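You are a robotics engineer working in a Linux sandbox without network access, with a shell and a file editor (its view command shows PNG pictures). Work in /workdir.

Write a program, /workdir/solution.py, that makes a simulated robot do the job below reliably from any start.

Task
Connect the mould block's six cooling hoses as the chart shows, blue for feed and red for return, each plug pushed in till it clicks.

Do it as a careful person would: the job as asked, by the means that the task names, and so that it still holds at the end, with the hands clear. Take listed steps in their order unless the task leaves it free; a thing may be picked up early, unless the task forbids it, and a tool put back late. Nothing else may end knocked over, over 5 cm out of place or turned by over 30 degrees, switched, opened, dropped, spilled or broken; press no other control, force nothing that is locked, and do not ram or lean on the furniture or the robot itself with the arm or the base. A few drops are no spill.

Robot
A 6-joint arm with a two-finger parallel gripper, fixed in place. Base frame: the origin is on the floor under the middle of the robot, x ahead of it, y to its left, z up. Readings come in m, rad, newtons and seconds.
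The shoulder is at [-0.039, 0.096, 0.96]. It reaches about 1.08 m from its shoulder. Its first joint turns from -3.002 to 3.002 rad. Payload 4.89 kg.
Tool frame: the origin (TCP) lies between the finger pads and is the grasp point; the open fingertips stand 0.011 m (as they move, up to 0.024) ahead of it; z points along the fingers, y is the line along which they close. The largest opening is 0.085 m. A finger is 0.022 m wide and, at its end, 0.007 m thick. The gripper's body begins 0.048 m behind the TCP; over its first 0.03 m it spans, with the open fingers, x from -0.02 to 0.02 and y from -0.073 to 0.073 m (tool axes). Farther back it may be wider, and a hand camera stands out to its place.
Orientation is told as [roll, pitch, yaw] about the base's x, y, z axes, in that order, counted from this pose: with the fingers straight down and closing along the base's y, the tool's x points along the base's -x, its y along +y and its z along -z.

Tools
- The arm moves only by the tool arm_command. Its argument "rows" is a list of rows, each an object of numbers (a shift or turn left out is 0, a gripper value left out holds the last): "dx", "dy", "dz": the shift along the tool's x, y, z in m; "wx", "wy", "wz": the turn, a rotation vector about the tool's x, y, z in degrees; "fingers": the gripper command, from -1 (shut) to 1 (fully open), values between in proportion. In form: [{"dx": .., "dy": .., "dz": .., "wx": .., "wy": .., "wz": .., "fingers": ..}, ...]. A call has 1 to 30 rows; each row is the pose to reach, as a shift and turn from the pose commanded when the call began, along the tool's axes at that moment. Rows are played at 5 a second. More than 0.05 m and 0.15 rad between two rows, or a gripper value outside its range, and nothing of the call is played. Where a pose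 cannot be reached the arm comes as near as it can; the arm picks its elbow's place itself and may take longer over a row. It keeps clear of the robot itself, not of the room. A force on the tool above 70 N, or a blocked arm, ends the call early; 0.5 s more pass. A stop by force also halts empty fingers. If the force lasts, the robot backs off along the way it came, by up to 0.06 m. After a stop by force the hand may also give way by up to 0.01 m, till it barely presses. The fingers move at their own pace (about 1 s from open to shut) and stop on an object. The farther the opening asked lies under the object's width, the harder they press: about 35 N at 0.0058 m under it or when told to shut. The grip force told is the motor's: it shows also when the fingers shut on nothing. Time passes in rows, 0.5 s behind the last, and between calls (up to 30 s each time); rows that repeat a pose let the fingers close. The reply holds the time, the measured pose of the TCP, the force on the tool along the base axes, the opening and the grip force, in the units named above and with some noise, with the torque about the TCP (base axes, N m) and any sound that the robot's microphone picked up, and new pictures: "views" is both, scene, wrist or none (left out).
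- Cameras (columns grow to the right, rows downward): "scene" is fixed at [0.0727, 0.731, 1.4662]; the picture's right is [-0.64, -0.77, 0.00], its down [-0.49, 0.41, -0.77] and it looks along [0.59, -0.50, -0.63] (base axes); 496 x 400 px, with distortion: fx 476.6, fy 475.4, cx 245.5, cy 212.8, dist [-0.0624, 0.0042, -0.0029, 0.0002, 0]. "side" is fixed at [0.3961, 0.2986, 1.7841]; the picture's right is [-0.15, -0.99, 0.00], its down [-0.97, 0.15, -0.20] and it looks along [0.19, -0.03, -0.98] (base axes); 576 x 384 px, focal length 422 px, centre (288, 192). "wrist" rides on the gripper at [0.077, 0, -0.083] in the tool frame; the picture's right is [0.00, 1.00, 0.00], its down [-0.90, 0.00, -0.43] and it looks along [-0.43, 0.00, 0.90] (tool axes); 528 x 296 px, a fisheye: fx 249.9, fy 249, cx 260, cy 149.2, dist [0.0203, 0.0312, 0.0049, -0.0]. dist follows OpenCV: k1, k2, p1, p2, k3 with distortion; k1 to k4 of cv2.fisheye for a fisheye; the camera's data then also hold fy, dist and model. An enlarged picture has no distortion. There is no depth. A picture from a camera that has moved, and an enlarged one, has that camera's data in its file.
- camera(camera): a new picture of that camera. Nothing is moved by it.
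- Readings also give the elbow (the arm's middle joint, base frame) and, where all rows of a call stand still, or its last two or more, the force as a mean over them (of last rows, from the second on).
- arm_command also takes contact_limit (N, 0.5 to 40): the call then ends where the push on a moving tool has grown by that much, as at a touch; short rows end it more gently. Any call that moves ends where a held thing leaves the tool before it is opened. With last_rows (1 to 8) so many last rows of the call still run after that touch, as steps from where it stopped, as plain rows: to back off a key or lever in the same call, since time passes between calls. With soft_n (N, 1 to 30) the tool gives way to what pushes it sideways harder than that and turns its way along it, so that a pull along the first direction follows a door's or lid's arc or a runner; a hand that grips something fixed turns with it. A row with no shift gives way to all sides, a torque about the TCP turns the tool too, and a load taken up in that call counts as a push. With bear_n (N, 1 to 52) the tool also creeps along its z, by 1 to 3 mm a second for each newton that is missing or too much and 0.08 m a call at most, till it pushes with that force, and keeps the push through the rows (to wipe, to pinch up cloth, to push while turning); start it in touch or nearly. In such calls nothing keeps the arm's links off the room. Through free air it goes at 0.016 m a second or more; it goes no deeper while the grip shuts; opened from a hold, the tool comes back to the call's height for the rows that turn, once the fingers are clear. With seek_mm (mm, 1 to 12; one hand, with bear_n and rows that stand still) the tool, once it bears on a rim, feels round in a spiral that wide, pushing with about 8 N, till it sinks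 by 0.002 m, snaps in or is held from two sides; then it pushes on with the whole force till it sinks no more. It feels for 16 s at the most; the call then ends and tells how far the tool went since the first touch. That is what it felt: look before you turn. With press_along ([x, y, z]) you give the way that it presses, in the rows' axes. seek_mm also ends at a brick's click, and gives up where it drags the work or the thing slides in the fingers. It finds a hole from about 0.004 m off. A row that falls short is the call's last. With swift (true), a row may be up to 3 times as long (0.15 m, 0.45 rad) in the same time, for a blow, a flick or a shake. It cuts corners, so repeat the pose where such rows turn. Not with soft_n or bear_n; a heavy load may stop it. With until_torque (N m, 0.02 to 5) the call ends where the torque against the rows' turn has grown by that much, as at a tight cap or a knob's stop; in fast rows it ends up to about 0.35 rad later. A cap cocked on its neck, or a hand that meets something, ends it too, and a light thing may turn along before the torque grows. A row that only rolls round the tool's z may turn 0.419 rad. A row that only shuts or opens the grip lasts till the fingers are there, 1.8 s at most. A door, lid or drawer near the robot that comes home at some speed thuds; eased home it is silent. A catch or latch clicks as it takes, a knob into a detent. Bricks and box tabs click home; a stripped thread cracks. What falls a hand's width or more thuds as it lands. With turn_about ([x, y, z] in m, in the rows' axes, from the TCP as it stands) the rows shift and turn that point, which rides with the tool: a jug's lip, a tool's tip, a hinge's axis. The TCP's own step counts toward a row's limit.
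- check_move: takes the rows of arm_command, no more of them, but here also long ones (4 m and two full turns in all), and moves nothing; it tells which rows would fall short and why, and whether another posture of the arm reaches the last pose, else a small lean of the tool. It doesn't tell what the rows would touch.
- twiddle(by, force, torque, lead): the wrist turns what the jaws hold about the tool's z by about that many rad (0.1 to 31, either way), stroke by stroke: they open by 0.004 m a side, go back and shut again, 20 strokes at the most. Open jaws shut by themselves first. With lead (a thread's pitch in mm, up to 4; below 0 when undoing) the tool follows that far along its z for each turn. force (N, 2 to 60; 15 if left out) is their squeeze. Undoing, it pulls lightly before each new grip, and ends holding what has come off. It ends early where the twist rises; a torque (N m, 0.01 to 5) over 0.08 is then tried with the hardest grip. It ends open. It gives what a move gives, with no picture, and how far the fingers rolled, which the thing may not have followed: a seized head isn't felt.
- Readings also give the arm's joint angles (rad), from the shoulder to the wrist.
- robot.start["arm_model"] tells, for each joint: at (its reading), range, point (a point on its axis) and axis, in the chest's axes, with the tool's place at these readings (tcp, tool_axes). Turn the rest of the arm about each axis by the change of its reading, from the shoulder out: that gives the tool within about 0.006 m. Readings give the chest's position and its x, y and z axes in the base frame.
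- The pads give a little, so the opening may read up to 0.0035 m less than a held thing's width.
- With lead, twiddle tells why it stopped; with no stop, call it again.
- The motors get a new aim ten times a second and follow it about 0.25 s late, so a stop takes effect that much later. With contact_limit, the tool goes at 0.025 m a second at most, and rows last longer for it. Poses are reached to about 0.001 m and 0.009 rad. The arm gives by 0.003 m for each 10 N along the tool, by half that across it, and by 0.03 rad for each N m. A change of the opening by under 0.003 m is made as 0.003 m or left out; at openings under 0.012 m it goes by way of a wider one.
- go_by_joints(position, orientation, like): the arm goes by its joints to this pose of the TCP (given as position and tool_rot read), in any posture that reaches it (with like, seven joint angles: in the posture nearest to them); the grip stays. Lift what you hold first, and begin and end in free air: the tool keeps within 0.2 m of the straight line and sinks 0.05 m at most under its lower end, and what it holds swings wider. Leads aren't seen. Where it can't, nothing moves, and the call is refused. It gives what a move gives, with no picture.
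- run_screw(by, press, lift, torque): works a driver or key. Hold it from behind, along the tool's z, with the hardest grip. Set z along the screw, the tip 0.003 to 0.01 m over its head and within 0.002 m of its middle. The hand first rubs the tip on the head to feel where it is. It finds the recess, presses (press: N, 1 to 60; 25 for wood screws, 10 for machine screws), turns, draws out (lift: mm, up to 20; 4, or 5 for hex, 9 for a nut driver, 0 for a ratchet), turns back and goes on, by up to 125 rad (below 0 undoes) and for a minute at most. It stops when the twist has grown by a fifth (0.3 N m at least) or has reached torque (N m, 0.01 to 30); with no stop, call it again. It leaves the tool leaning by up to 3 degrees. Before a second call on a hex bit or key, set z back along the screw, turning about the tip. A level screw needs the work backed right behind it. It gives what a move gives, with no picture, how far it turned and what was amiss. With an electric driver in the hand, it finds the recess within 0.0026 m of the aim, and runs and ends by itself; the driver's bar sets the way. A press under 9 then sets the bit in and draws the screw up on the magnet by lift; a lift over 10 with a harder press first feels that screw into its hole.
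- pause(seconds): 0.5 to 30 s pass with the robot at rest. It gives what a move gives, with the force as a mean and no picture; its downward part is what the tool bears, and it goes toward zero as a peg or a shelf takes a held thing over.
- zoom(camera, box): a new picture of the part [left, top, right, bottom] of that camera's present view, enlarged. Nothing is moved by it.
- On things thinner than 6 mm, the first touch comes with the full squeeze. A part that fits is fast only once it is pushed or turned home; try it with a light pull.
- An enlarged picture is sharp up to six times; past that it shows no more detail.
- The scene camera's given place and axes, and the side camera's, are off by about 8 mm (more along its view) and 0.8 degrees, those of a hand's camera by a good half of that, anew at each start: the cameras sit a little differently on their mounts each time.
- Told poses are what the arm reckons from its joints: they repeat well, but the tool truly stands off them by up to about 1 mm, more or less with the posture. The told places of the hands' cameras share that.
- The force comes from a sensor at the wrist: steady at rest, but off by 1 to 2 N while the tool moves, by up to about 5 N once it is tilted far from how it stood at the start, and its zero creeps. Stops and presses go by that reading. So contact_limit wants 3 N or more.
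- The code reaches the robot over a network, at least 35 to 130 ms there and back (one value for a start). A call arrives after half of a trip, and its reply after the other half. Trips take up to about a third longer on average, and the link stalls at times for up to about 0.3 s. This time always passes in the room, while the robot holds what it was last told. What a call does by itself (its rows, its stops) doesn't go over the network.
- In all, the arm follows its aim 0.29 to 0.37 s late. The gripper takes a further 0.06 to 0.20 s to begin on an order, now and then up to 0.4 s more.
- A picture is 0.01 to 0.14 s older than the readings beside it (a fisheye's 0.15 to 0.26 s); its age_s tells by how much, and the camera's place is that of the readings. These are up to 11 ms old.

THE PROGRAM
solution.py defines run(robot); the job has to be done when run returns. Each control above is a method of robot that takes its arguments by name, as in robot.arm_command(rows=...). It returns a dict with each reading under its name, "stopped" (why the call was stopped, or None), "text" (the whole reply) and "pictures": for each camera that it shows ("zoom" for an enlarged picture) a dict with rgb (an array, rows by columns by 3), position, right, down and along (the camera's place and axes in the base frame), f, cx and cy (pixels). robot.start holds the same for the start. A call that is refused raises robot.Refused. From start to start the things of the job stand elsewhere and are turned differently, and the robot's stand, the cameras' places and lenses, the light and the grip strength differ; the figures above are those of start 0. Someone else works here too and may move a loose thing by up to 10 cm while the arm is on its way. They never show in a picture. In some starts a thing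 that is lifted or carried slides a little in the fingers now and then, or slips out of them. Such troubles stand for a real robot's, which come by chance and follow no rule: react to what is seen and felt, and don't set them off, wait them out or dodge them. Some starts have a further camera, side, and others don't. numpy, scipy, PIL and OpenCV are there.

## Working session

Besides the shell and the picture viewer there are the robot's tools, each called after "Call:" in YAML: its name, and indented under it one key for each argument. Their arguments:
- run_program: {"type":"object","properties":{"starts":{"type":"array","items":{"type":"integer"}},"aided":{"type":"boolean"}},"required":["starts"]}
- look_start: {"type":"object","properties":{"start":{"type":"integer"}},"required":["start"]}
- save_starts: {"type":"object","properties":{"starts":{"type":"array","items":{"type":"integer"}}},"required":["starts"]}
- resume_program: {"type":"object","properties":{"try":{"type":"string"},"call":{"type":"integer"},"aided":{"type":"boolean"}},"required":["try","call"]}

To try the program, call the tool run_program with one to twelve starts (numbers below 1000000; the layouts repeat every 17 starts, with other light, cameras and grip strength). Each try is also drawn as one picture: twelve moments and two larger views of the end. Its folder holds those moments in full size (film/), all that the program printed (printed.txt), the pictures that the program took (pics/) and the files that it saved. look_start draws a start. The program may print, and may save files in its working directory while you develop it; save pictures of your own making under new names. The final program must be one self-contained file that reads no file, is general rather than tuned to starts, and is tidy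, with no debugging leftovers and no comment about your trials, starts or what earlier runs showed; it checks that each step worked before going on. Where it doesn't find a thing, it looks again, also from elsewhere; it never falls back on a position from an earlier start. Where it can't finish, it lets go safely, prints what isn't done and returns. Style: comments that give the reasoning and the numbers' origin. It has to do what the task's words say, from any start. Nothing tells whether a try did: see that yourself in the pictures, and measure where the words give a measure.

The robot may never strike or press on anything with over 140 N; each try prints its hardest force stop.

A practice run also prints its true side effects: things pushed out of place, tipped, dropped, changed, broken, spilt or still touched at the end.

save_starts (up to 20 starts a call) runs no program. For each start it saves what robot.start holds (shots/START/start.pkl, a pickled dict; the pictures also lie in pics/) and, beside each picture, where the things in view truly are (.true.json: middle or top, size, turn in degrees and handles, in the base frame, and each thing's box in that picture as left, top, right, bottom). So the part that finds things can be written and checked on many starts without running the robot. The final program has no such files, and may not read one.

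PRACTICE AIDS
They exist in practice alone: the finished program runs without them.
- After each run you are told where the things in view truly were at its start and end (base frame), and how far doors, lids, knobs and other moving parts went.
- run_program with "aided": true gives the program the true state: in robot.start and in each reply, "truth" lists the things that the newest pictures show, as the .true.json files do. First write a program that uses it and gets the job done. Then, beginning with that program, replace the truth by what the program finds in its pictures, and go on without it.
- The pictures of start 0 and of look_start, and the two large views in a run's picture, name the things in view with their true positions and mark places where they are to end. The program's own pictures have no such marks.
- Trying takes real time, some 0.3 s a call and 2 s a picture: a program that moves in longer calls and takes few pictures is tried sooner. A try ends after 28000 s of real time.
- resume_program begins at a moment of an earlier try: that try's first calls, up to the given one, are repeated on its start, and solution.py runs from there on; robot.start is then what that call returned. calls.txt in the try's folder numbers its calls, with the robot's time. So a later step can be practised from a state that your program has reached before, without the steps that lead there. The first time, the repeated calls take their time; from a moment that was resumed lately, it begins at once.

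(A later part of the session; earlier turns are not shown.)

View /workdir/view/g.png

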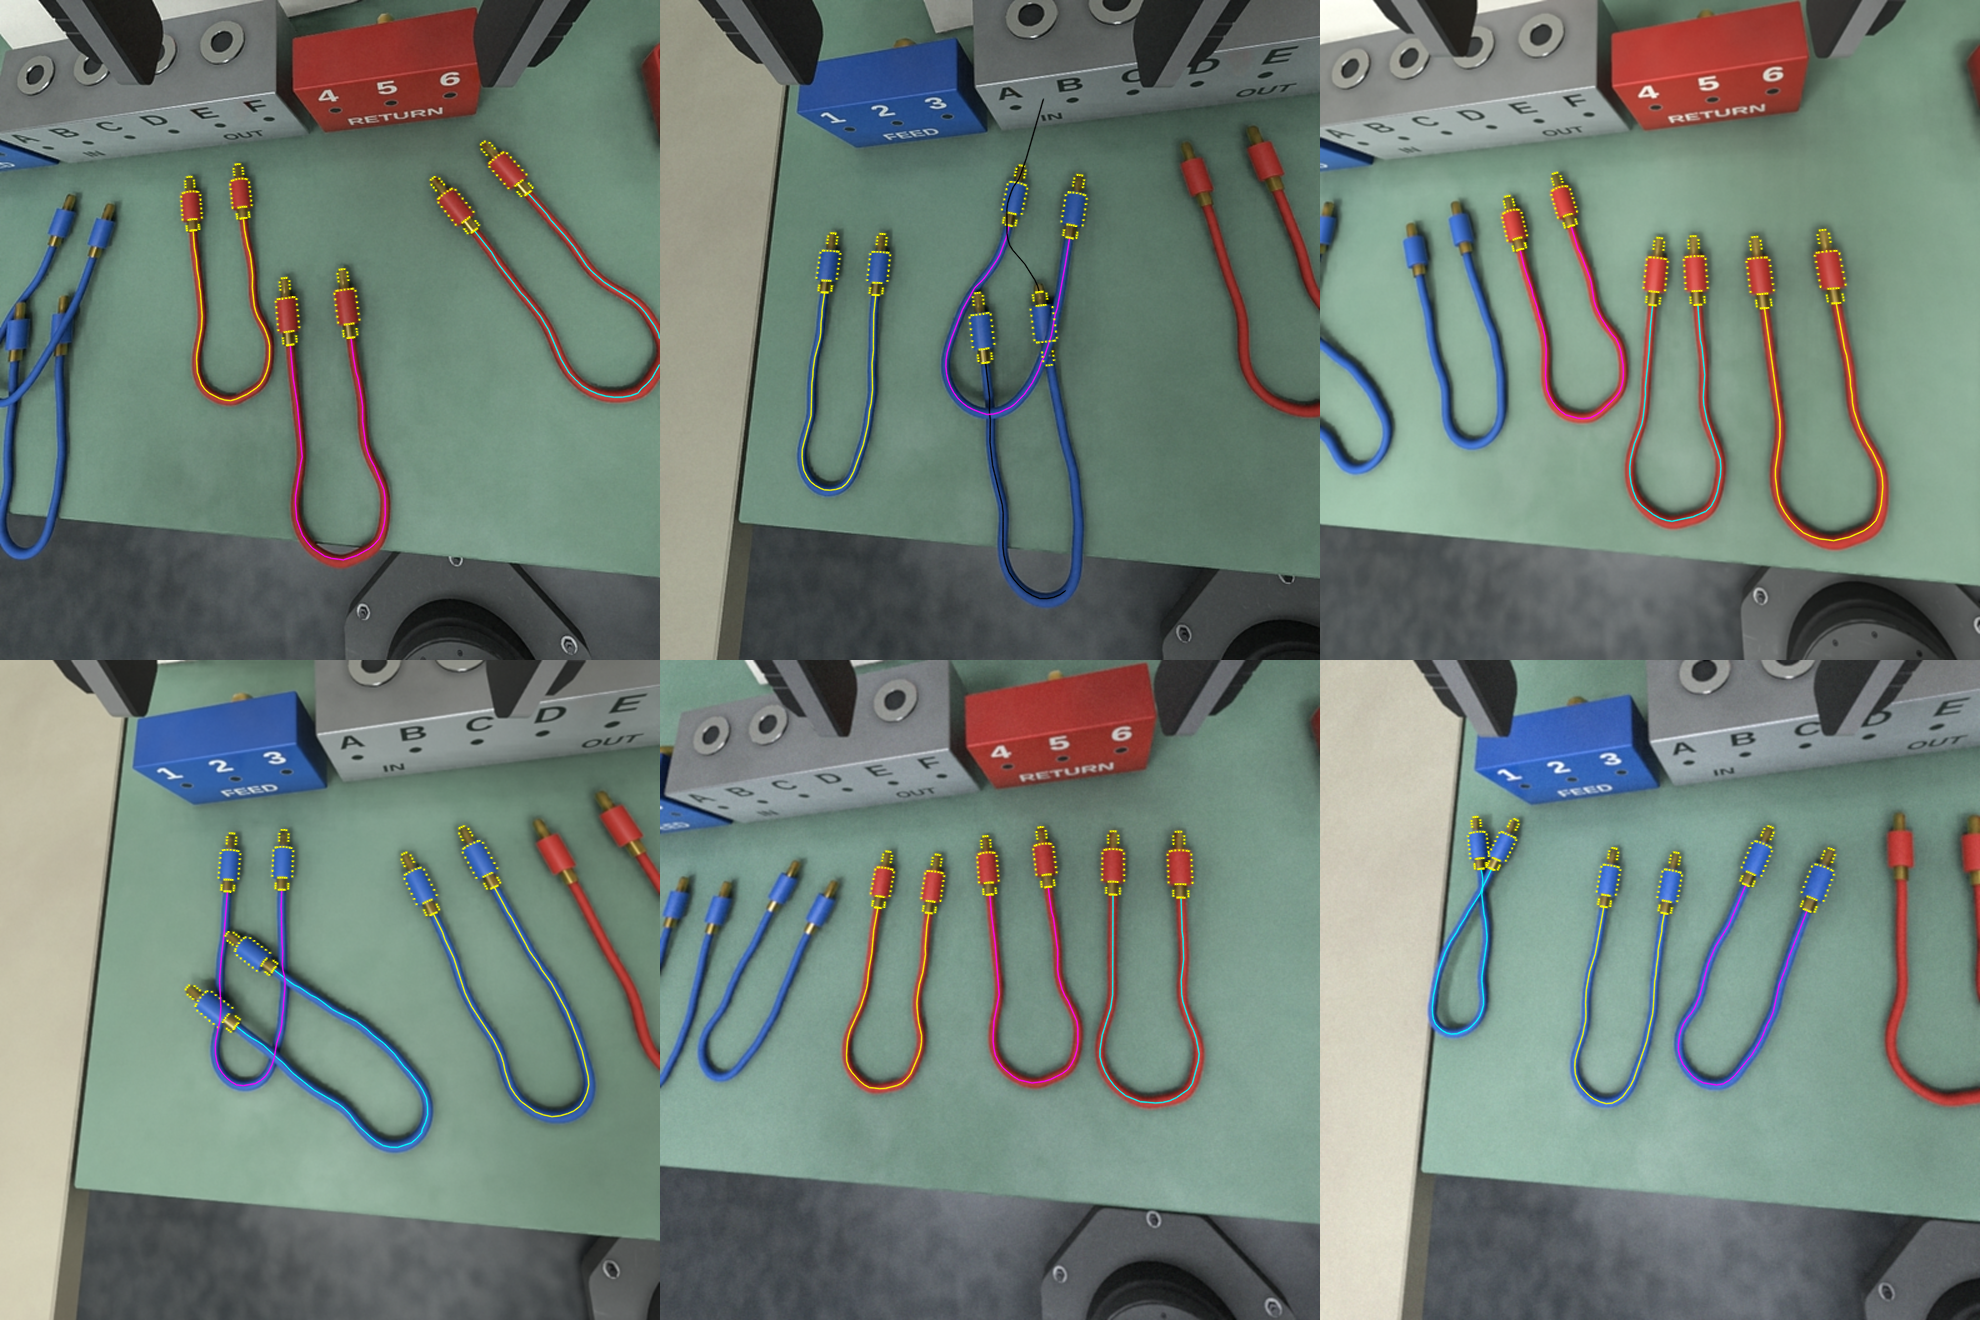

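```bash
cd /workdir && ls -la . src dev runs && cat src/a_head.py src/b_arm.py
```

```text
.:
total 64
drwxr-xr-x  9 agent agent  4096 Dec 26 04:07 .
drwxr-xr-x 22 root  root   4096 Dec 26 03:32 ..
drwxr-xr-x  2 agent agent  4096 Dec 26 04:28 dev
drwxr-xr-x  2 agent agent  4096 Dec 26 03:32 pics
drwxr-xr-x 24 agent agent  4096 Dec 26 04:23 runs
drwxr-xr-x 19 agent agent  4096 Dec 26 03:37 shots
-rw-r--r--  1 agent agent 26502 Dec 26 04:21 solution.py
drwxr-xr-x  2 agent agent  4096 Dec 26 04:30 src
drwxr-xr-x  3 agent agent  4096 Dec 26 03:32 start0
drwxr-xr-x  2 agent agent  4096 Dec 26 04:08 view

dev:
total 80
drwxr-xr-x 2 agent agent 4096 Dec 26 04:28 .
drwxr-xr-x 9 agent agent 4096 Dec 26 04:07 ..
-rw-r--r-- 1 agent agent 2485 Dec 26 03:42 ba0.py
-rw-r--r-- 1 agent agent 2071 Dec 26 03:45 base0.py
-rw-r--r-- 1 agent agent  547 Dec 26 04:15 build.py
-rw-r--r-- 1 agent agent  488 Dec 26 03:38 e1.py
-rw-r--r-- 1 agent agent 1061 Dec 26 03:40 e2.py
-rw-r--r-- 1 agent agent 1457 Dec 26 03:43 e3.py
-rw-r--r-- 1 agent agent  614 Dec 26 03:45 e4.py
-rw-r--r-- 1 agent agent  702 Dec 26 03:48 e5.py
-rw-r--r-- 1 agent agent 1150 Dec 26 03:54 e6.py
-rw-r--r-- 1 agent agent 1547 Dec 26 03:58 e7.py
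-rw-r--r-- 1 agent agent  944 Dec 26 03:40 grid.py
-rw-r--r-- 1 agent agent 1654 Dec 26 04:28 lib.py
-rw-r--r-- 1 agent agent  725 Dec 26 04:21 m1.py
-rw-r--r-- 1 agent agent  392 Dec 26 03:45 patch.py
-rw-r--r-- 1 agent agent 1082 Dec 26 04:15 rec.py
-rw-r--r-- 1 agent agent  435 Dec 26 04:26 t_chart.py
-rw-r--r-- 1 agent agent 1389 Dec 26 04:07 t_coarse.py
-rw-r--r-- 1 agent agent 1080 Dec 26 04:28 t_plugs.py

runs:
total 96
drwxr-xr-x 24 agent agent 4096 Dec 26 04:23 .
drwxr-xr-x  9 agent agent 4096 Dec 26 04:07 ..
drwxr-xr-x  4 agent agent 4096 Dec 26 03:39 002_start0
drwxr-xr-x  4 agent agent 4096 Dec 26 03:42 003_start0
drwxr-xr-x  4 agent agent 4096 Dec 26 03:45 004_start0
drwxr-xr-x  4 agent agent 4096 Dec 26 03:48 005_start0
drwxr-xr-x  3 agent agent 4096 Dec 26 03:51 006_start0
drwxr-xr-x  4 agent agent 4096 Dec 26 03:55 007_start0
drwxr-xr-x  4 agent agent 4096 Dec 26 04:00 008_start0
drwxr-xr-x  4 agent agent 4096 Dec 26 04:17 009_start0
drwxr-xr-x  4 agent agent 4096 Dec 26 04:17 009_start13
drwxr-xr-x  4 agent agent 4096 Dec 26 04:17 009_start7
drwxr-xr-x  4 agent agent 4096 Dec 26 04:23 010_start0
drwxr-xr-x  4 agent agent 4096 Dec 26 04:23 010_start10
drwxr-xr-x  4 agent agent 4096 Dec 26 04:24 010_start11
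drwxr-xr-x  4 agent agent 4096 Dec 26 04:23 010_start13
drwxr-xr-x  4 agent agent 4096 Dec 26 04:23 010_start15
drwxr-xr-x  4 agent agent 4096 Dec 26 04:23 010_start2
drwxr-xr-x  4 agent agent 4096 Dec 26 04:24 010_start3
drwxr-xr-x  4 agent agent 4096 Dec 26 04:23 010_start4
drwxr-xr-x  4 agent agent 4096 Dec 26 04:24 010_start6
drwxr-xr-x  4 agent agent 4096 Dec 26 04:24 010_start7
drwxr-xr-x  4 agent agent 4096 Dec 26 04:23 010_start8
drwxr-xr-x  4 agent agent 4096 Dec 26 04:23 010_start9

src:
total 56
drwxr-xr-x 2 agent agent  4096 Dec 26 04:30 .
drwxr-xr-x 9 agent agent  4096 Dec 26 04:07 ..
-rw-r--r-- 1 agent agent  7232 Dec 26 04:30 a_head.py
-rw-r--r-- 1 agent agent  5837 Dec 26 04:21 b_arm.py
-rw-r--r-- 1 agent agent 13476 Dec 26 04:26 c_rig.py
-rw-r--r-- 1 agent agent 13027 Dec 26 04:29 d_hoses.py
import itertools
import math
from collections import namedtuple

import cv2
import numpy as np
from scipy import ndimage
from scipy.optimize import least_squares, linear_sum_assignment
from scipy.spatial import cKDTree
from scipy.spatial.distance import cdist
from scipy.spatial.transform import Rotation

# Sizes of the parts (m), measured by triangulation with the hand camera.
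PITCH = 0.045                    # between neighbouring sockets of one part
SOCKET_HEIGHT = 0.048            # socket axis over the bench
BORE = 0.009                     # the dark mouth of a socket
PART_HEIGHT = 0.090              # block and manifolds alike
PARTS = {                        # sockets from left to right, colour, half width, depth
    "feed": ("123", "blue", 0.068, 0.045),
    "block": ("ABCDEF", "grey", 0.135, 0.090),
    "return": ("456", "red", 0.068, 0.045),
}
ROW_SPAN = 0.43                  # from the middle of one manifold to that of the other
BENCH_GUESS = 0.74               # an ordinary bench; only the first looks are aimed by it

# A plug, along its axis from the middle of its coloured sleeve (+ toward the brass nose).
SLEEVE_R, SLEEVE_HALF = 0.0085, 0.013
NOSE_R, NOSE_TIP = 0.004, 0.029
FERRULE_R, FERRULE_END = 0.0053, -0.023
HOSE_R, HOSE_LENGTH = 0.004, 0.34

UP = np.array([0.0, 0.0, 1.0])

Link = namedtuple("Link", "colour left right")   # one hose of the chart and its two sockets


class Failed(Exception):
    """The job can't be carried on."""


def unit(v):
    v = np.asarray(v, float)
    return v / (np.linalg.norm(v, axis=-1, keepdims=True) + 1e-12)


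def level(heading):
    return np.array([math.cos(heading), math.sin(heading), 0.0])


def left_of(direction):
    return unit(np.cross(UP, direction))


def heading_of(direction):
    return math.atan2(direction[1], direction[0])


def wrap(angle):
    return (angle + math.pi) % (2 * math.pi) - math.pi


def disc(radius):
    size = 2 * max(1, int(round(radius))) + 1
    return cv2.getStructuringElement(cv2.MORPH_ELLIPSE, (size, size))


def sample(image, uv, outside=0.0):
    """Bilinear look-up of an image at an array of (column, row) points."""
    grid = np.asarray(uv, np.float32).reshape(-1, uv.shape[-2] if uv.ndim > 1 else 1, 2)
    values = cv2.remap(image, grid, None, cv2.INTER_LINEAR, borderValue=(outside,) * 3)
    return values.reshape(uv.shape[:-1] + image.shape[2:])


def climb(score, start, spread, rounds=8, count=160):
    """Maximise score (rows of parameters to values) by drawing round the best trials so far."""
    random = np.random.default_rng(0)
    mean, shape = np.asarray(start, float), np.diag(np.square(spread))
    for _ in range(rounds):
        trials = np.vstack([mean, random.multivariate_normal(mean, shape, count, method="eigh")])
        best = trials[np.argsort(-score(trials))[:count // 8]]
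        shape = 0.25 * shape + 0.75 * (best - mean).T @ (best - mean) / len(best)
        mean = best.mean(0)
    return mean


# ---------------------------------------------------------------- pictures

class View:
    """A picture with its camera. trim (shift, rotation vector) corrects the camera's mount."""

    def __init__(self, picture, trim=np.zeros(6)):
        self.picture = picture
        self.rgb = np.asarray(picture["rgb"])
        u, _, vt = np.linalg.svd(np.array([picture[k] for k in ("right", "down", "along")], float))
        self.axes = Rotation.from_rotvec(trim[3:]).as_matrix() @ u @ vt
        self.origin = np.asarray(picture["position"], float) - trim[:3] @ self.axes
        self.f = float(picture["f"])
        self.focal = np.array([self.f, picture.get("fy", self.f)], float)
        self.centre = np.array([picture["cx"], picture["cy"]], float)
        self.model = picture.get("model") if picture.get("dist") is not None else None
        self.size = np.array(self.rgb.shape[1::-1])
        self._tints = {}
        self._contrast = None

    def project(self, points):
        q = (np.asarray(points) - self.origin) @ self.axes.T
        xy = q[..., :2] / np.maximum(q[..., 2:], 1e-4)
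        if self.model:
            k = self.picture["dist"]
            r = np.linalg.norm(xy, axis=-1, keepdims=True) + 1e-9
            if self.model == "fisheye":
                t = np.arctan(r)
                xy = xy / r * t * (1 + k[0] * t**2 + k[1] * t**4 + k[2] * t**6 + k[3] * t**8)
            else:                            # the tangential terms are under a pixel
                xy = xy * (1 + k[0] * r**2 + k[1] * r**4 + k[4] * r**6)
        return xy * self.focal + self.centre

    def rays(self, uv):
        uv = np.asarray(uv, float)
        if self.model:
            lens = np.array([[self.focal[0], 0, self.centre[0]], [0, self.focal[1], self.centre[1]], [0, 0, 1]])
            undo = cv2.fisheye.undistortPoints if self.model == "fisheye" else cv2.undistortPoints
            xy = undo(uv.reshape(-1, 1, 2), lens, np.asarray(self.picture["dist"], float)).reshape(uv.shape)
        else:
            xy = (uv - self.centre) / self.focal
        return unit(np.concatenate([xy, np.ones_like(xy[..., :1])], -1) @ self.axes)

    def on_plane(self, uv, point, normal=UP):
        d = self.rays(uv)
        return self.origin + d * ((point - self.origin) @ normal / (d @ normal))[..., None]

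    def on_level(self, uv, z):
        return self.on_plane(uv, z * UP)

    def pixels_per_metre(self, points):
        return self.f / ((np.asarray(points) - self.origin) @ self.axes[2])

    def shows(self, uv, margin=0):
        return np.all((uv >= margin) & (uv <= self.size - 1 - margin), axis=-1)

    def flat(self, image, middle, right, down, size, step):
        """An image of this view laid onto a rectangle in space, step metres to the pixel."""
        across, along = (np.arange(-length / 2, length / 2, step) for length in size)
        return sample(image, self.project(middle + across[None, :, None] * right + along[:, None, None] * down))

    def contrast(self):
        """The picture for finding edges: hue counts in full, brightness (shading, shadows) by less."""
        if self._contrast is None:
            r, g, b = np.moveaxis(cv2.GaussianBlur(self.rgb.astype(np.float32), (0, 0), 0.8), 2, 0)
            self._contrast = np.dstack([r - g, b - g, 0.15 * (r + g + b)]) / np.float32(np.percentile(self.rgb, 75))
        return self._contrast

    def tint(self, colour):
        """How much each pixel has of a colour, 0 to 1, from ratios so that shade doesn't count."""
        if colour not in self._tints:
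            rgb = cv2.GaussianBlur(self.rgb.astype(np.float32), (0, 0), 0.7)
            r, g, b = np.moveaxis(rgb / (rgb.sum(2, keepdims=True) + 24), 2, 0)
            if colour == "blue":             # hose 0.25, bench -0.05, black fingers 0
                t = (b - g - 0.02) / 0.18
            elif colour == "red":            # hose 0.45, bench -0.1; brass has much more green than blue
                t = (r - g - 1.2 * np.maximum(g - b - 0.04, 0) - 0.02) / 0.32
            else:                            # brass: red and green both well over blue
                t = (np.minimum(g - b, 0.7 * (r - b)) - 0.03) / 0.10
            self._tints[colour] = np.clip(t, 0, 1).astype(np.float32)
        return self._tints[colour]


# ---------------------------------------------------------------- the arm

FINGERS_DOWN = np.diag([-1.0, 1.0, -1.0])
CAMERA_AT = np.array([0.077, 0.0, -0.083])       # in the tool frame, as told
CAMERA_ALONG = unit([-0.43, 0.0, 0.90])
WIDEST = 0.085

# Parts of the hand camera's picture to enlarge, as shares of its width and height.
WIDE_BOX = (0.21, 0.0, 0.78, 0.50)               # 75 degrees across, mostly clear of the fingers
FACE_BOX = (0.25, 0.0, 0.74, 0.68)               # 65 degrees across
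NEAR_BOX = (0.32, 0.20, 0.66, 0.80)              # a plug just under the fingers
HELD_BOX = (0.38, 0.405, 0.606, 0.81)            # a held plug and the socket ahead of it


def hand(heading, lean=0.0, roll=0.0):
    """Tool axes: camera on the robot's side, finger tips leaning forward by lean."""
    return Rotation.from_euler("ZYX", [heading, -lean, roll]).as_matrix() @ FINGERS_DOWN


class Arm:
    """Moves in base coordinates. A pose is (TCP position, tool axes as columns)."""

    def __init__(self, robot):
        self.robot = robot
        self.reading = robot.start
        self.aim = self.pose                 # rows count from the commanded pose, so keep it
        self.trim = np.zeros(6)
        self.sounds = ""
        self.frame = np.array(robot.start["pictures"]["wrist"]["rgb"].shape[1::-1])
        # The arm's lengths, from its model: three parallel joints between a turning base and an offset wrist.
        model = robot.start["arm_model"]
        point, axis, tcp = (np.array(model[k], float) for k in ("point", "axis", "tcp"))
        wrist = point[6] + axis[6] * ((point[5] - point[6]) @ axis[6])
        self.base = np.array(robot.start["chest position"]) + point[0]
        self.span = sum(np.linalg.norm(np.cross(point[j] - point[i], axis[1])) for i, j in ((1, 3), (3, 4)))
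        self.offset = (wrist - point[0]) @ axis[1]
        self.knuckle = np.linalg.norm(np.cross(wrist - point[4], axis[1]))
        self.hand_length = np.linalg.norm(tcp - wrist)

    @property
    def pose(self):
        axes = Rotation.from_euler("xyz", self.reading["tool_rot"]).as_matrix() @ FINGERS_DOWN
        return np.array(self.reading["position"], float), axes

    @property
    def force(self):
        return np.array(self.reading.get("mean force") or self.reading["ft_force"], float)

    @property
    def width(self):
        return self.reading["width"]

    def spare(self, pose):
        """How much further upper arm and forearm could stretch at this pose (m); below 0 it is out of reach."""
        wrist = pose[0] - self.hand_length * pose[1][:, 2] - self.base
        radius = max(np.linalg.norm(wrist[:2]), self.offset + 1e-3)
        across = left_of(level(heading_of(wrist) - math.asin(self.offset / radius)))
        return self.span - np.linalg.norm(wrist - self.offset * across + self.knuckle * unit(np.cross(across, pose[1][:, 2])))

    def rows(self, poses):
        place, axes = self.aim
        keys = ("dx", "dy", "dz", "wx", "wy", "wz")
        return [dict(zip(keys, map(float, np.r_[axes.T @ (p - place), Rotation.from_matrix(axes.T @ a).as_rotvec(True)])))
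                for p, a in poses]

    def go(self, *poses, opening=None, stride=0.045, hold=0, **options):
        """Go in straight lines through the poses. True unless the move was cut short."""
        path, (place, axes) = [], self.aim
        for goal, goal_axes in poses:
            turn = Rotation.from_matrix(axes.T @ goal_axes).as_rotvec()
            # A row may be 0.05 m and 0.15 rad long; slow moves turn slowly too.
            steps = max(1, math.ceil(max(np.linalg.norm(goal - place) / stride,
                                         np.linalg.norm(turn) / min(0.13, 6 * stride))))
            path += [(place + (goal - place) * k / steps, axes @ Rotation.from_rotvec(turn * k / steps).as_matrix())
                     for k in range(1, steps + 1)]
            place, axes = goal, goal_axes
        path += [(place, axes)] * (hold if path else max(hold, 1))
        self.sounds = ""
        while path:
            part, path = path[:30], path[30:]
            rows = self.rows(part)
            if opening is not None:
                rows = [dict(row, fingers=float(np.clip(2 * opening / WIDEST - 1, -1, 1))) for row in rows]
            self.reading = self.robot.arm_command(rows=rows, **options)
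            self.sounds += "".join(line for line in self.reading["text"].splitlines() if line.startswith("heard"))
            self.aim = part[-1]
            # Unloaded, the arm ends within 1 mm of its aim; a larger gap means the aim isn't what is kept here.
            astray = np.linalg.norm(self.pose[0] - self.aim[0]) > 0.0025 and np.linalg.norm(self.force) < 4
            if self.reading["stopped"] or astray or "bear_n" in options:
                self.aim = self.pose
            if self.reading["stopped"]:
                return False
        return True

    def shifted(self, shift):
        return self.aim[0] + shift, self.aim[1]

    def picture(self, box):
        """An enlarged picture from the hand camera. End the move before it with hold rows: pictures lag."""
        box = [int(round(v)) for v in np.array(box) * np.tile(self.frame, 2)]
        return View(self.robot.zoom(camera="wrist", box=box)["pictures"]["zoom"], self.trim)

    def look(self, target, distance, box, heading, lean, roll=0.0, spin=0.0):
        """Picture target from a distance, leaning more than asked where the arm is too short."""
        for more in np.arange(0, 0.8, 0.05):
            axes = hand(heading, lean + more, roll) @ Rotation.from_rotvec(spin * CAMERA_ALONG).as_matrix()
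            pose = target - axes @ (distance * CAMERA_ALONG + CAMERA_AT), axes
            if self.spare(pose) > 0.01:
                break
        self.go(pose, hold=3, opening=WIDEST)
        return self.picture(box)
```

```bash
cd /workdir && cat src/c_rig.py
```

```text
# ---------------------------------------------------------------- block, manifolds and sockets

def manifold_pairs(view):
    """Likely places of the (feed, return) manifolds: thick blue and red patches ROW_SPAN apart."""
    z = BENCH_GUESS + 0.7 * PART_HEIGHT
    found = {}
    for colour in ("blue", "red"):
        mask = cv2.morphologyEx((view.tint(colour) > 0.6).astype(np.uint8), cv2.MORPH_CLOSE, disc(2))
        count, labels, stats, _ = cv2.connectedComponentsWithStats(cv2.morphologyEx(mask, cv2.MORPH_OPEN, disc(6)))
        found[colour] = []
        for i in range(1, count):
            uv = np.argwhere(labels == i)[:, ::-1].mean(0)
            if view.rays(uv)[2] < -0.1:
                place = view.on_level(uv, z)
                area = stats[i, cv2.CC_STAT_AREA] / view.pixels_per_metre(place) ** 2
                if 0.002 < area < 0.025 and np.linalg.norm(place[:2]) < 1.1:
                    found[colour].append(place)
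    pairs = []
    for feed, back in itertools.product(found["blue"], found["red"]):
        ahead = left_of(back - feed)         # the feed is on the left, seen from the front
        miss = abs(np.linalg.norm(back - feed) - ROW_SPAN)
        distance = ahead @ (feed + back) / 2
        if miss < 0.06 and ahead[0] > 0.7:   # the chart has such patches too, but stands behind
            pairs.append((miss + 0.5 * distance, feed, back))
    return [pair[1:] for pair in sorted(pairs, key=lambda pair: pair[0])]


def dark_spots(view):
    """Centres and long diameters (pixels) of filled dark ellipses: the mouths of empty sockets."""
    value = view.rgb.max(2)
    dark = value < 0.62 * cv2.medianBlur(value, min(int(0.1 * view.f), 200) | 1).astype(np.float32)
    count, labels, stats, _ = cv2.connectedComponentsWithStats(dark.astype(np.uint8))
    spots = []
    for i in np.nonzero((stats[:, cv2.CC_STAT_AREA] > 25) & (stats[:, cv2.CC_STAT_AREA] < 3000))[0]:
        uv = np.argwhere(labels == i)[:, ::-1]
        short, long = 4 * np.sqrt(np.maximum(np.linalg.eigvalsh(np.cov(uv.T)), 1e-6))
        if len(uv) > 0.95 * math.pi * short * long / 4 and short > 0.35 * long and view.shows(uv, 1).all():
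            spots.append([*uv.mean(0), long])
    return np.array(spots).reshape(-1, 3)


def socket_row(view, part):
    """The part's sockets from left to right, if the view shows them all; their spacing gives the range."""
    names, colour = PARTS[part][:2]
    spots = dark_spots(view)
    spots = spots[view.rays(spots[:, :2])[:, 2] < -0.15]
    places = view.on_level(spots[:, :2], BENCH_GUESS + SOCKET_HEIGHT)
    best = (0.003, None)
    for first, last in itertools.permutations(range(len(spots)), 2):
        span = places[last] - places[first]
        scale = PITCH * (len(names) - 1) / np.linalg.norm(span)
        if not 0.6 < scale < 1.6 or left_of(span) @ view.axes[2] < 0.2:
            continue
        misses, picked = cKDTree(places).query(np.linspace(places[first], places[last], len(names)))
        row = view.origin + (places[picked] - view.origin) * scale
        bores = spots[picked, 2] / view.pixels_per_metre(row)
        beside = view.project(row + 0.3 * PITCH * unit(span))
        tints = {c: np.median(sample(view.tint(c), beside)) for c in ("blue", "red")}
        seen = max(tints, key=tints.get) if max(tints.values()) > 0.6 else "grey"
        if seen == colour and np.all(abs(bores / BORE - 1) < 0.4) and misses.max() < best[0]:
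            best = (misses.max(), row)
    return best[1]


class Rig:
    """Block and manifolds: where each socket is and which way it leads in."""

    def __init__(self, middles, headings):
        self.middles, self.headings = dict(zip(PARTS, middles)), dict(zip(PARTS, headings))
        self.sockets, self.inward = {}, {}
        for part, (names, *_) in PARTS.items():
            inward = level(self.headings[part])
            for k, name in enumerate(names):
                self.sockets[name] = self.middles[part] + left_of(inward) * PITCH * ((len(names) - 1) / 2 - k)
                self.inward[name] = inward
        self.middle = self.middles["block"]
        self.bench = self.middle[2] - SOCKET_HEIGHT
        self.ahead = left_of(self.middles["return"] - self.middles["feed"])
        self.left = left_of(self.ahead)
        self.heading = heading_of(self.ahead)

    def corners(self, part):
        half, depth = PARTS[part][2:]
        inward = level(self.headings[part])
        foot = self.middles[part] - SOCKET_HEIGHT * UP
        return np.array([foot + i * half * left_of(inward) + j * depth * inward + k * PART_HEIGHT * UP
                         for i, j, k in itertools.product((-1, 1), (0, 1), (0, 1))])

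    def gap(self, points):
        """Distance of points from the nearest of the three parts."""
        gaps = []
        for part, (_, _, half, depth) in PARTS.items():
            inward = level(self.headings[part])
            centre = self.middles[part] + inward * depth / 2 + (PART_HEIGHT / 2 - SOCKET_HEIGHT) * UP
            out = abs((points - centre) @ np.array([inward, left_of(inward), UP]).T) - [depth / 2, half, PART_HEIGHT / 2]
            gaps.append(np.linalg.norm(np.maximum(out, 0), axis=-1) + np.minimum(out.max(-1), 0))
        return np.min(gaps, axis=0)


def adjust(pictures, rows):
    """Fit the parts' places and the hand camera's mounting error to the sockets in all pictures."""
    def rig_of(x):
        return Rig([np.r_[x[7 + 3 * i:9 + 3 * i], x[6]] for i in range(3)], x[9::3])

    x = np.r_[np.zeros(6), np.mean([row[:, 2].mean() for row in rows]),
              np.concatenate([[*row.mean(0)[:2], heading_of(left_of(row[-1] - row[0]))] for row in rows])]
    spots = [dark_spots(View(picture))[:, :2] for picture in pictures]
    for reach in (0.011, 0.003):             # a socket's label is 20 mm over it
        sockets = np.array(list(rig_of(x).sockets.values()))
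        matches = []
        for picture, seen in zip(pictures, spots):
            if len(seen):
                view = View(picture, x[:6])
                misses, nearest = cKDTree(seen).query(view.project(sockets))
                good = misses < reach * view.pixels_per_metre(sockets)
                matches.append((picture, good, seen[nearest[good]]))

        def errors(x):
            sockets = np.array(list(rig_of(x).sockets.values()))
            pixels = [(View(picture, x[:6]).project(sockets[good]) - uv).ravel() for picture, good, uv in matches]
            # In units of their spread: 0.4 px, and the told 4 mm and 0.008 rad of the mount.
            return np.concatenate([np.concatenate(pixels) / 0.4, x[:3] / 0.004, x[3:6] / 0.008])

        fit = least_squares(errors, x, loss="soft_l1", x_scale=0.001)
        x = fit.x
    if sum(good.sum() for _, good, _ in matches) < 24 or np.median(abs(fit.fun)) > 2:
        raise Failed("the sockets don't fit together in the pictures")
    return rig_of(x), x[:6]


def rough_places(arm):
    """Guesses at the manifolds' places: from the fixed cameras, then from a sweep with the hand's."""
    pictures = arm.robot.start["pictures"]
    for name in pictures:
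        yield from manifold_pairs(View(pictures[name]))[:1]
    for heading in (0.0, 0.5, -0.5, 1.0, -1.0):
        target = 0.95 * level(heading) + BENCH_GUESS * UP
        yield from manifold_pairs(arm.look(target, 0.7, WIDE_BOX, heading, 0.45))[:2]


def survey(arm):
    """Find the twelve sockets. The views differ in turn, lean and roll, which also calibrates the camera."""
    from_both_sides = [(-0.4, 0.55, 0.0, 0.27), (0.4, 0.55, 0.0, 0.27)]
    rolled = [(0.0, 0.3, -0.6, 0.29), (0.0, 0.85, 0.0, 0.27), (0.0, 0.3, 0.6, 0.29)]
    further = [(0.0, 0.5, 0.0, 0.36), (0.2, 0.35, 0.0, 0.32)]
    for feed, back in rough_places(arm):
        ahead = left_of(back - feed)
        pictures, rows = [], []
        for part, share in zip(PARTS, (0.0, 0.5, 1.0)):
            target = feed + share * (back - feed) - 0.02 * ahead - 0.01 * UP
            stations = rolled if part == "block" else from_both_sides
            found = []
            for k, (turn, lean, roll, distance) in enumerate(stations + further):
                if k >= len(stations) and found:
                    break
                view = arm.look(target, distance, FACE_BOX, heading_of(ahead) + turn, lean, spin=roll)
                pictures.append(view.picture)
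                row = socket_row(view, part)
                if row is not None:
                    found.append(row)
                    target = row.mean(0)
            if not found:
                break
            rows.append(np.mean(found, axis=0))
        else:
            rig, arm.trim = adjust(pictures, rows)
            return rig, [View(picture, arm.trim) for picture in pictures]
    raise Failed("the block and its manifolds weren't found")


# ---------------------------------------------------------------- the chart

def glyphs(ink):
    """Cut a line of text (ink 0 to 1) into its letters and digits, at one size; hyphens drop out."""
    lines = np.nonzero((ink > 0.5).any(1))[0]
    if len(lines) < 8:
        return []
    ink = ink[lines[0]:lines[-1] + 1]
    height = np.linspace(0, 1, len(ink))
    inked = (ink[(height < 0.42) | (height > 0.82)] > 0.5).any(0)       # a hyphen lies between
    cuts = [cut for cut, in ndimage.find_objects(ndimage.label(inked)[0]) if cut.stop - cut.start > 0.25 * len(ink)]
    shapes = [cv2.GaussianBlur(cv2.resize(ink[:, cut], (20, 24), interpolation=cv2.INTER_AREA), (0, 0), 1) for cut in cuts]
    return [unit((shape - shape.mean()).ravel()) for shape in shapes]


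def socket_label(rig, views, name):
    """The letter or digit printed over a socket, from the views that face it best."""
    middle = rig.sockets[name] + 0.023 * UP
    for view in sorted(views, key=lambda v: -unit(middle - v.origin) @ (v.axes[2] + 0.5 * rig.inward[name])):
        if view.shows(view.project(middle), 25):
            green = view.rgb[..., 1].astype(np.float32)
            patch = view.flat(green, middle, -left_of(rig.inward[name]), -UP, (0.032, 0.03), 0.0005)
            contrast = abs(patch - np.median(patch))
            found = glyphs(np.clip(contrast / (np.percentile(contrast, 93) + 1), 0, 1))
            if len(found) == 1:
                return found[0]
    raise Failed("a socket's label couldn't be read")


def chart_links(rig, view, labels):
    """Read the chart's line of pairs ("1-B"), matching its signs to the labels on the parts."""
    def flat(image):                         # the chart stands behind the block and leans back by about 25 degrees
        return view.flat(image, rig.middle + 0.14 * rig.ahead + 0.10 * UP, -rig.left, -unit(UP + 0.5 * rig.ahead),
                         (0.6, 0.3), 0.0005)

    light = flat(view.rgb.min(2).astype(np.float32))
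    paper = cv2.morphologyEx(light, cv2.MORPH_CLOSE, np.ones((21, 21), np.uint8))
    dark = 1 - light / (paper + 1)
    dark /= np.maximum(cv2.dilate(dark, np.ones((31, 31), np.uint8)), 0.4)
    ink = {c: dark * cv2.dilate(np.uint8(flat(view.tint(c)) > 0.15), disc(4)) for c in ("blue", "red")}
    _, _, stats, _ = cv2.connectedComponentsWithStats((np.maximum(*ink.values()) > 0.5).astype(np.uint8))
    x, y, w, h, area = stats[1:].T.astype(float)
    signs = np.c_[x + w / 2, y + h / 2, h][(h > 20) & (h < 70) & (w > 0.4 * h) & (w < 2.6 * h) & (area > 0.25 * w * h)]
    line = signs[:0]
    for a, b in itertools.combinations(signs, 2):
        if abs(b[0] - a[0]) > 5 * abs(b[1] - a[1]):
            off = signs[:, 1] - a[1] - (signs[:, 0] - a[0]) * (b[1] - a[1]) / (b[0] - a[0])
            line = max(line, signs[(abs(off) < 0.2 * a[2]) & (abs(signs[:, 2] / a[2] - 1) < 0.2)], key=len)
    if len(line) < 6:
        return None
    columns = np.arange(line[:, 0].min() - 1.3 * line[0, 2], line[:, 0].max() + 1.3 * line[0, 2])
    middles, heights = (np.polyval(np.polyfit(line[:, 0], line[:, k], 1), columns) for k in (1, 2))
    rows = middles + np.linspace(-0.62, 0.62, 50)[:, None] * heights
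    colours = {name: colour for names, colour, *_ in PARTS.values() for name in names}
    best = (0.7, None)                       # right signs match by 0.85 and more
    for slant in np.linspace(-0.15, 0.15, 7):
        strip = np.stack([columns + slant * (rows - middles), rows], -1)
        read = [(colour, shape) for colour in ink for shape in glyphs(sample(ink[colour], strip))]
        if len(read) == len(labels):
            likeness = np.array([[shape @ label for label in labels.values()] for _, shape in read])
            which, names = linear_sum_assignment(likeness, maximize=True)
            links = [Link(read[k][0], *(list(labels)[n] for n in sorted(names[k:k + 2]))) for k in range(0, len(read), 2)]
            sensible = all({colours[link.left], colours[link.right]} == {link.colour, "grey"} for link in links)
            if sensible and likeness[which, names].min() > best[0]:
                best = (likeness[which, names].min(), links)
    print('chart', best[0])  #D
    return best[1]


def read_chart(arm, rig, views):
    labels = {name: socket_label(rig, views, name) for name in rig.sockets}
    for side, distance, lean in ((0.0, 0.38, 0.75), (0.04, 0.44, 0.7), (-0.04, 0.36, 0.6), (0.0, 0.5, 0.6)):
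        target = rig.middle + 0.14 * rig.ahead + 0.11 * UP + side * rig.left
        links = chart_links(rig, arm.look(target, distance, FACE_BOX, rig.heading, lean), labels)
        if links:
            return links
    raise Failed("the chart couldn't be read")
```

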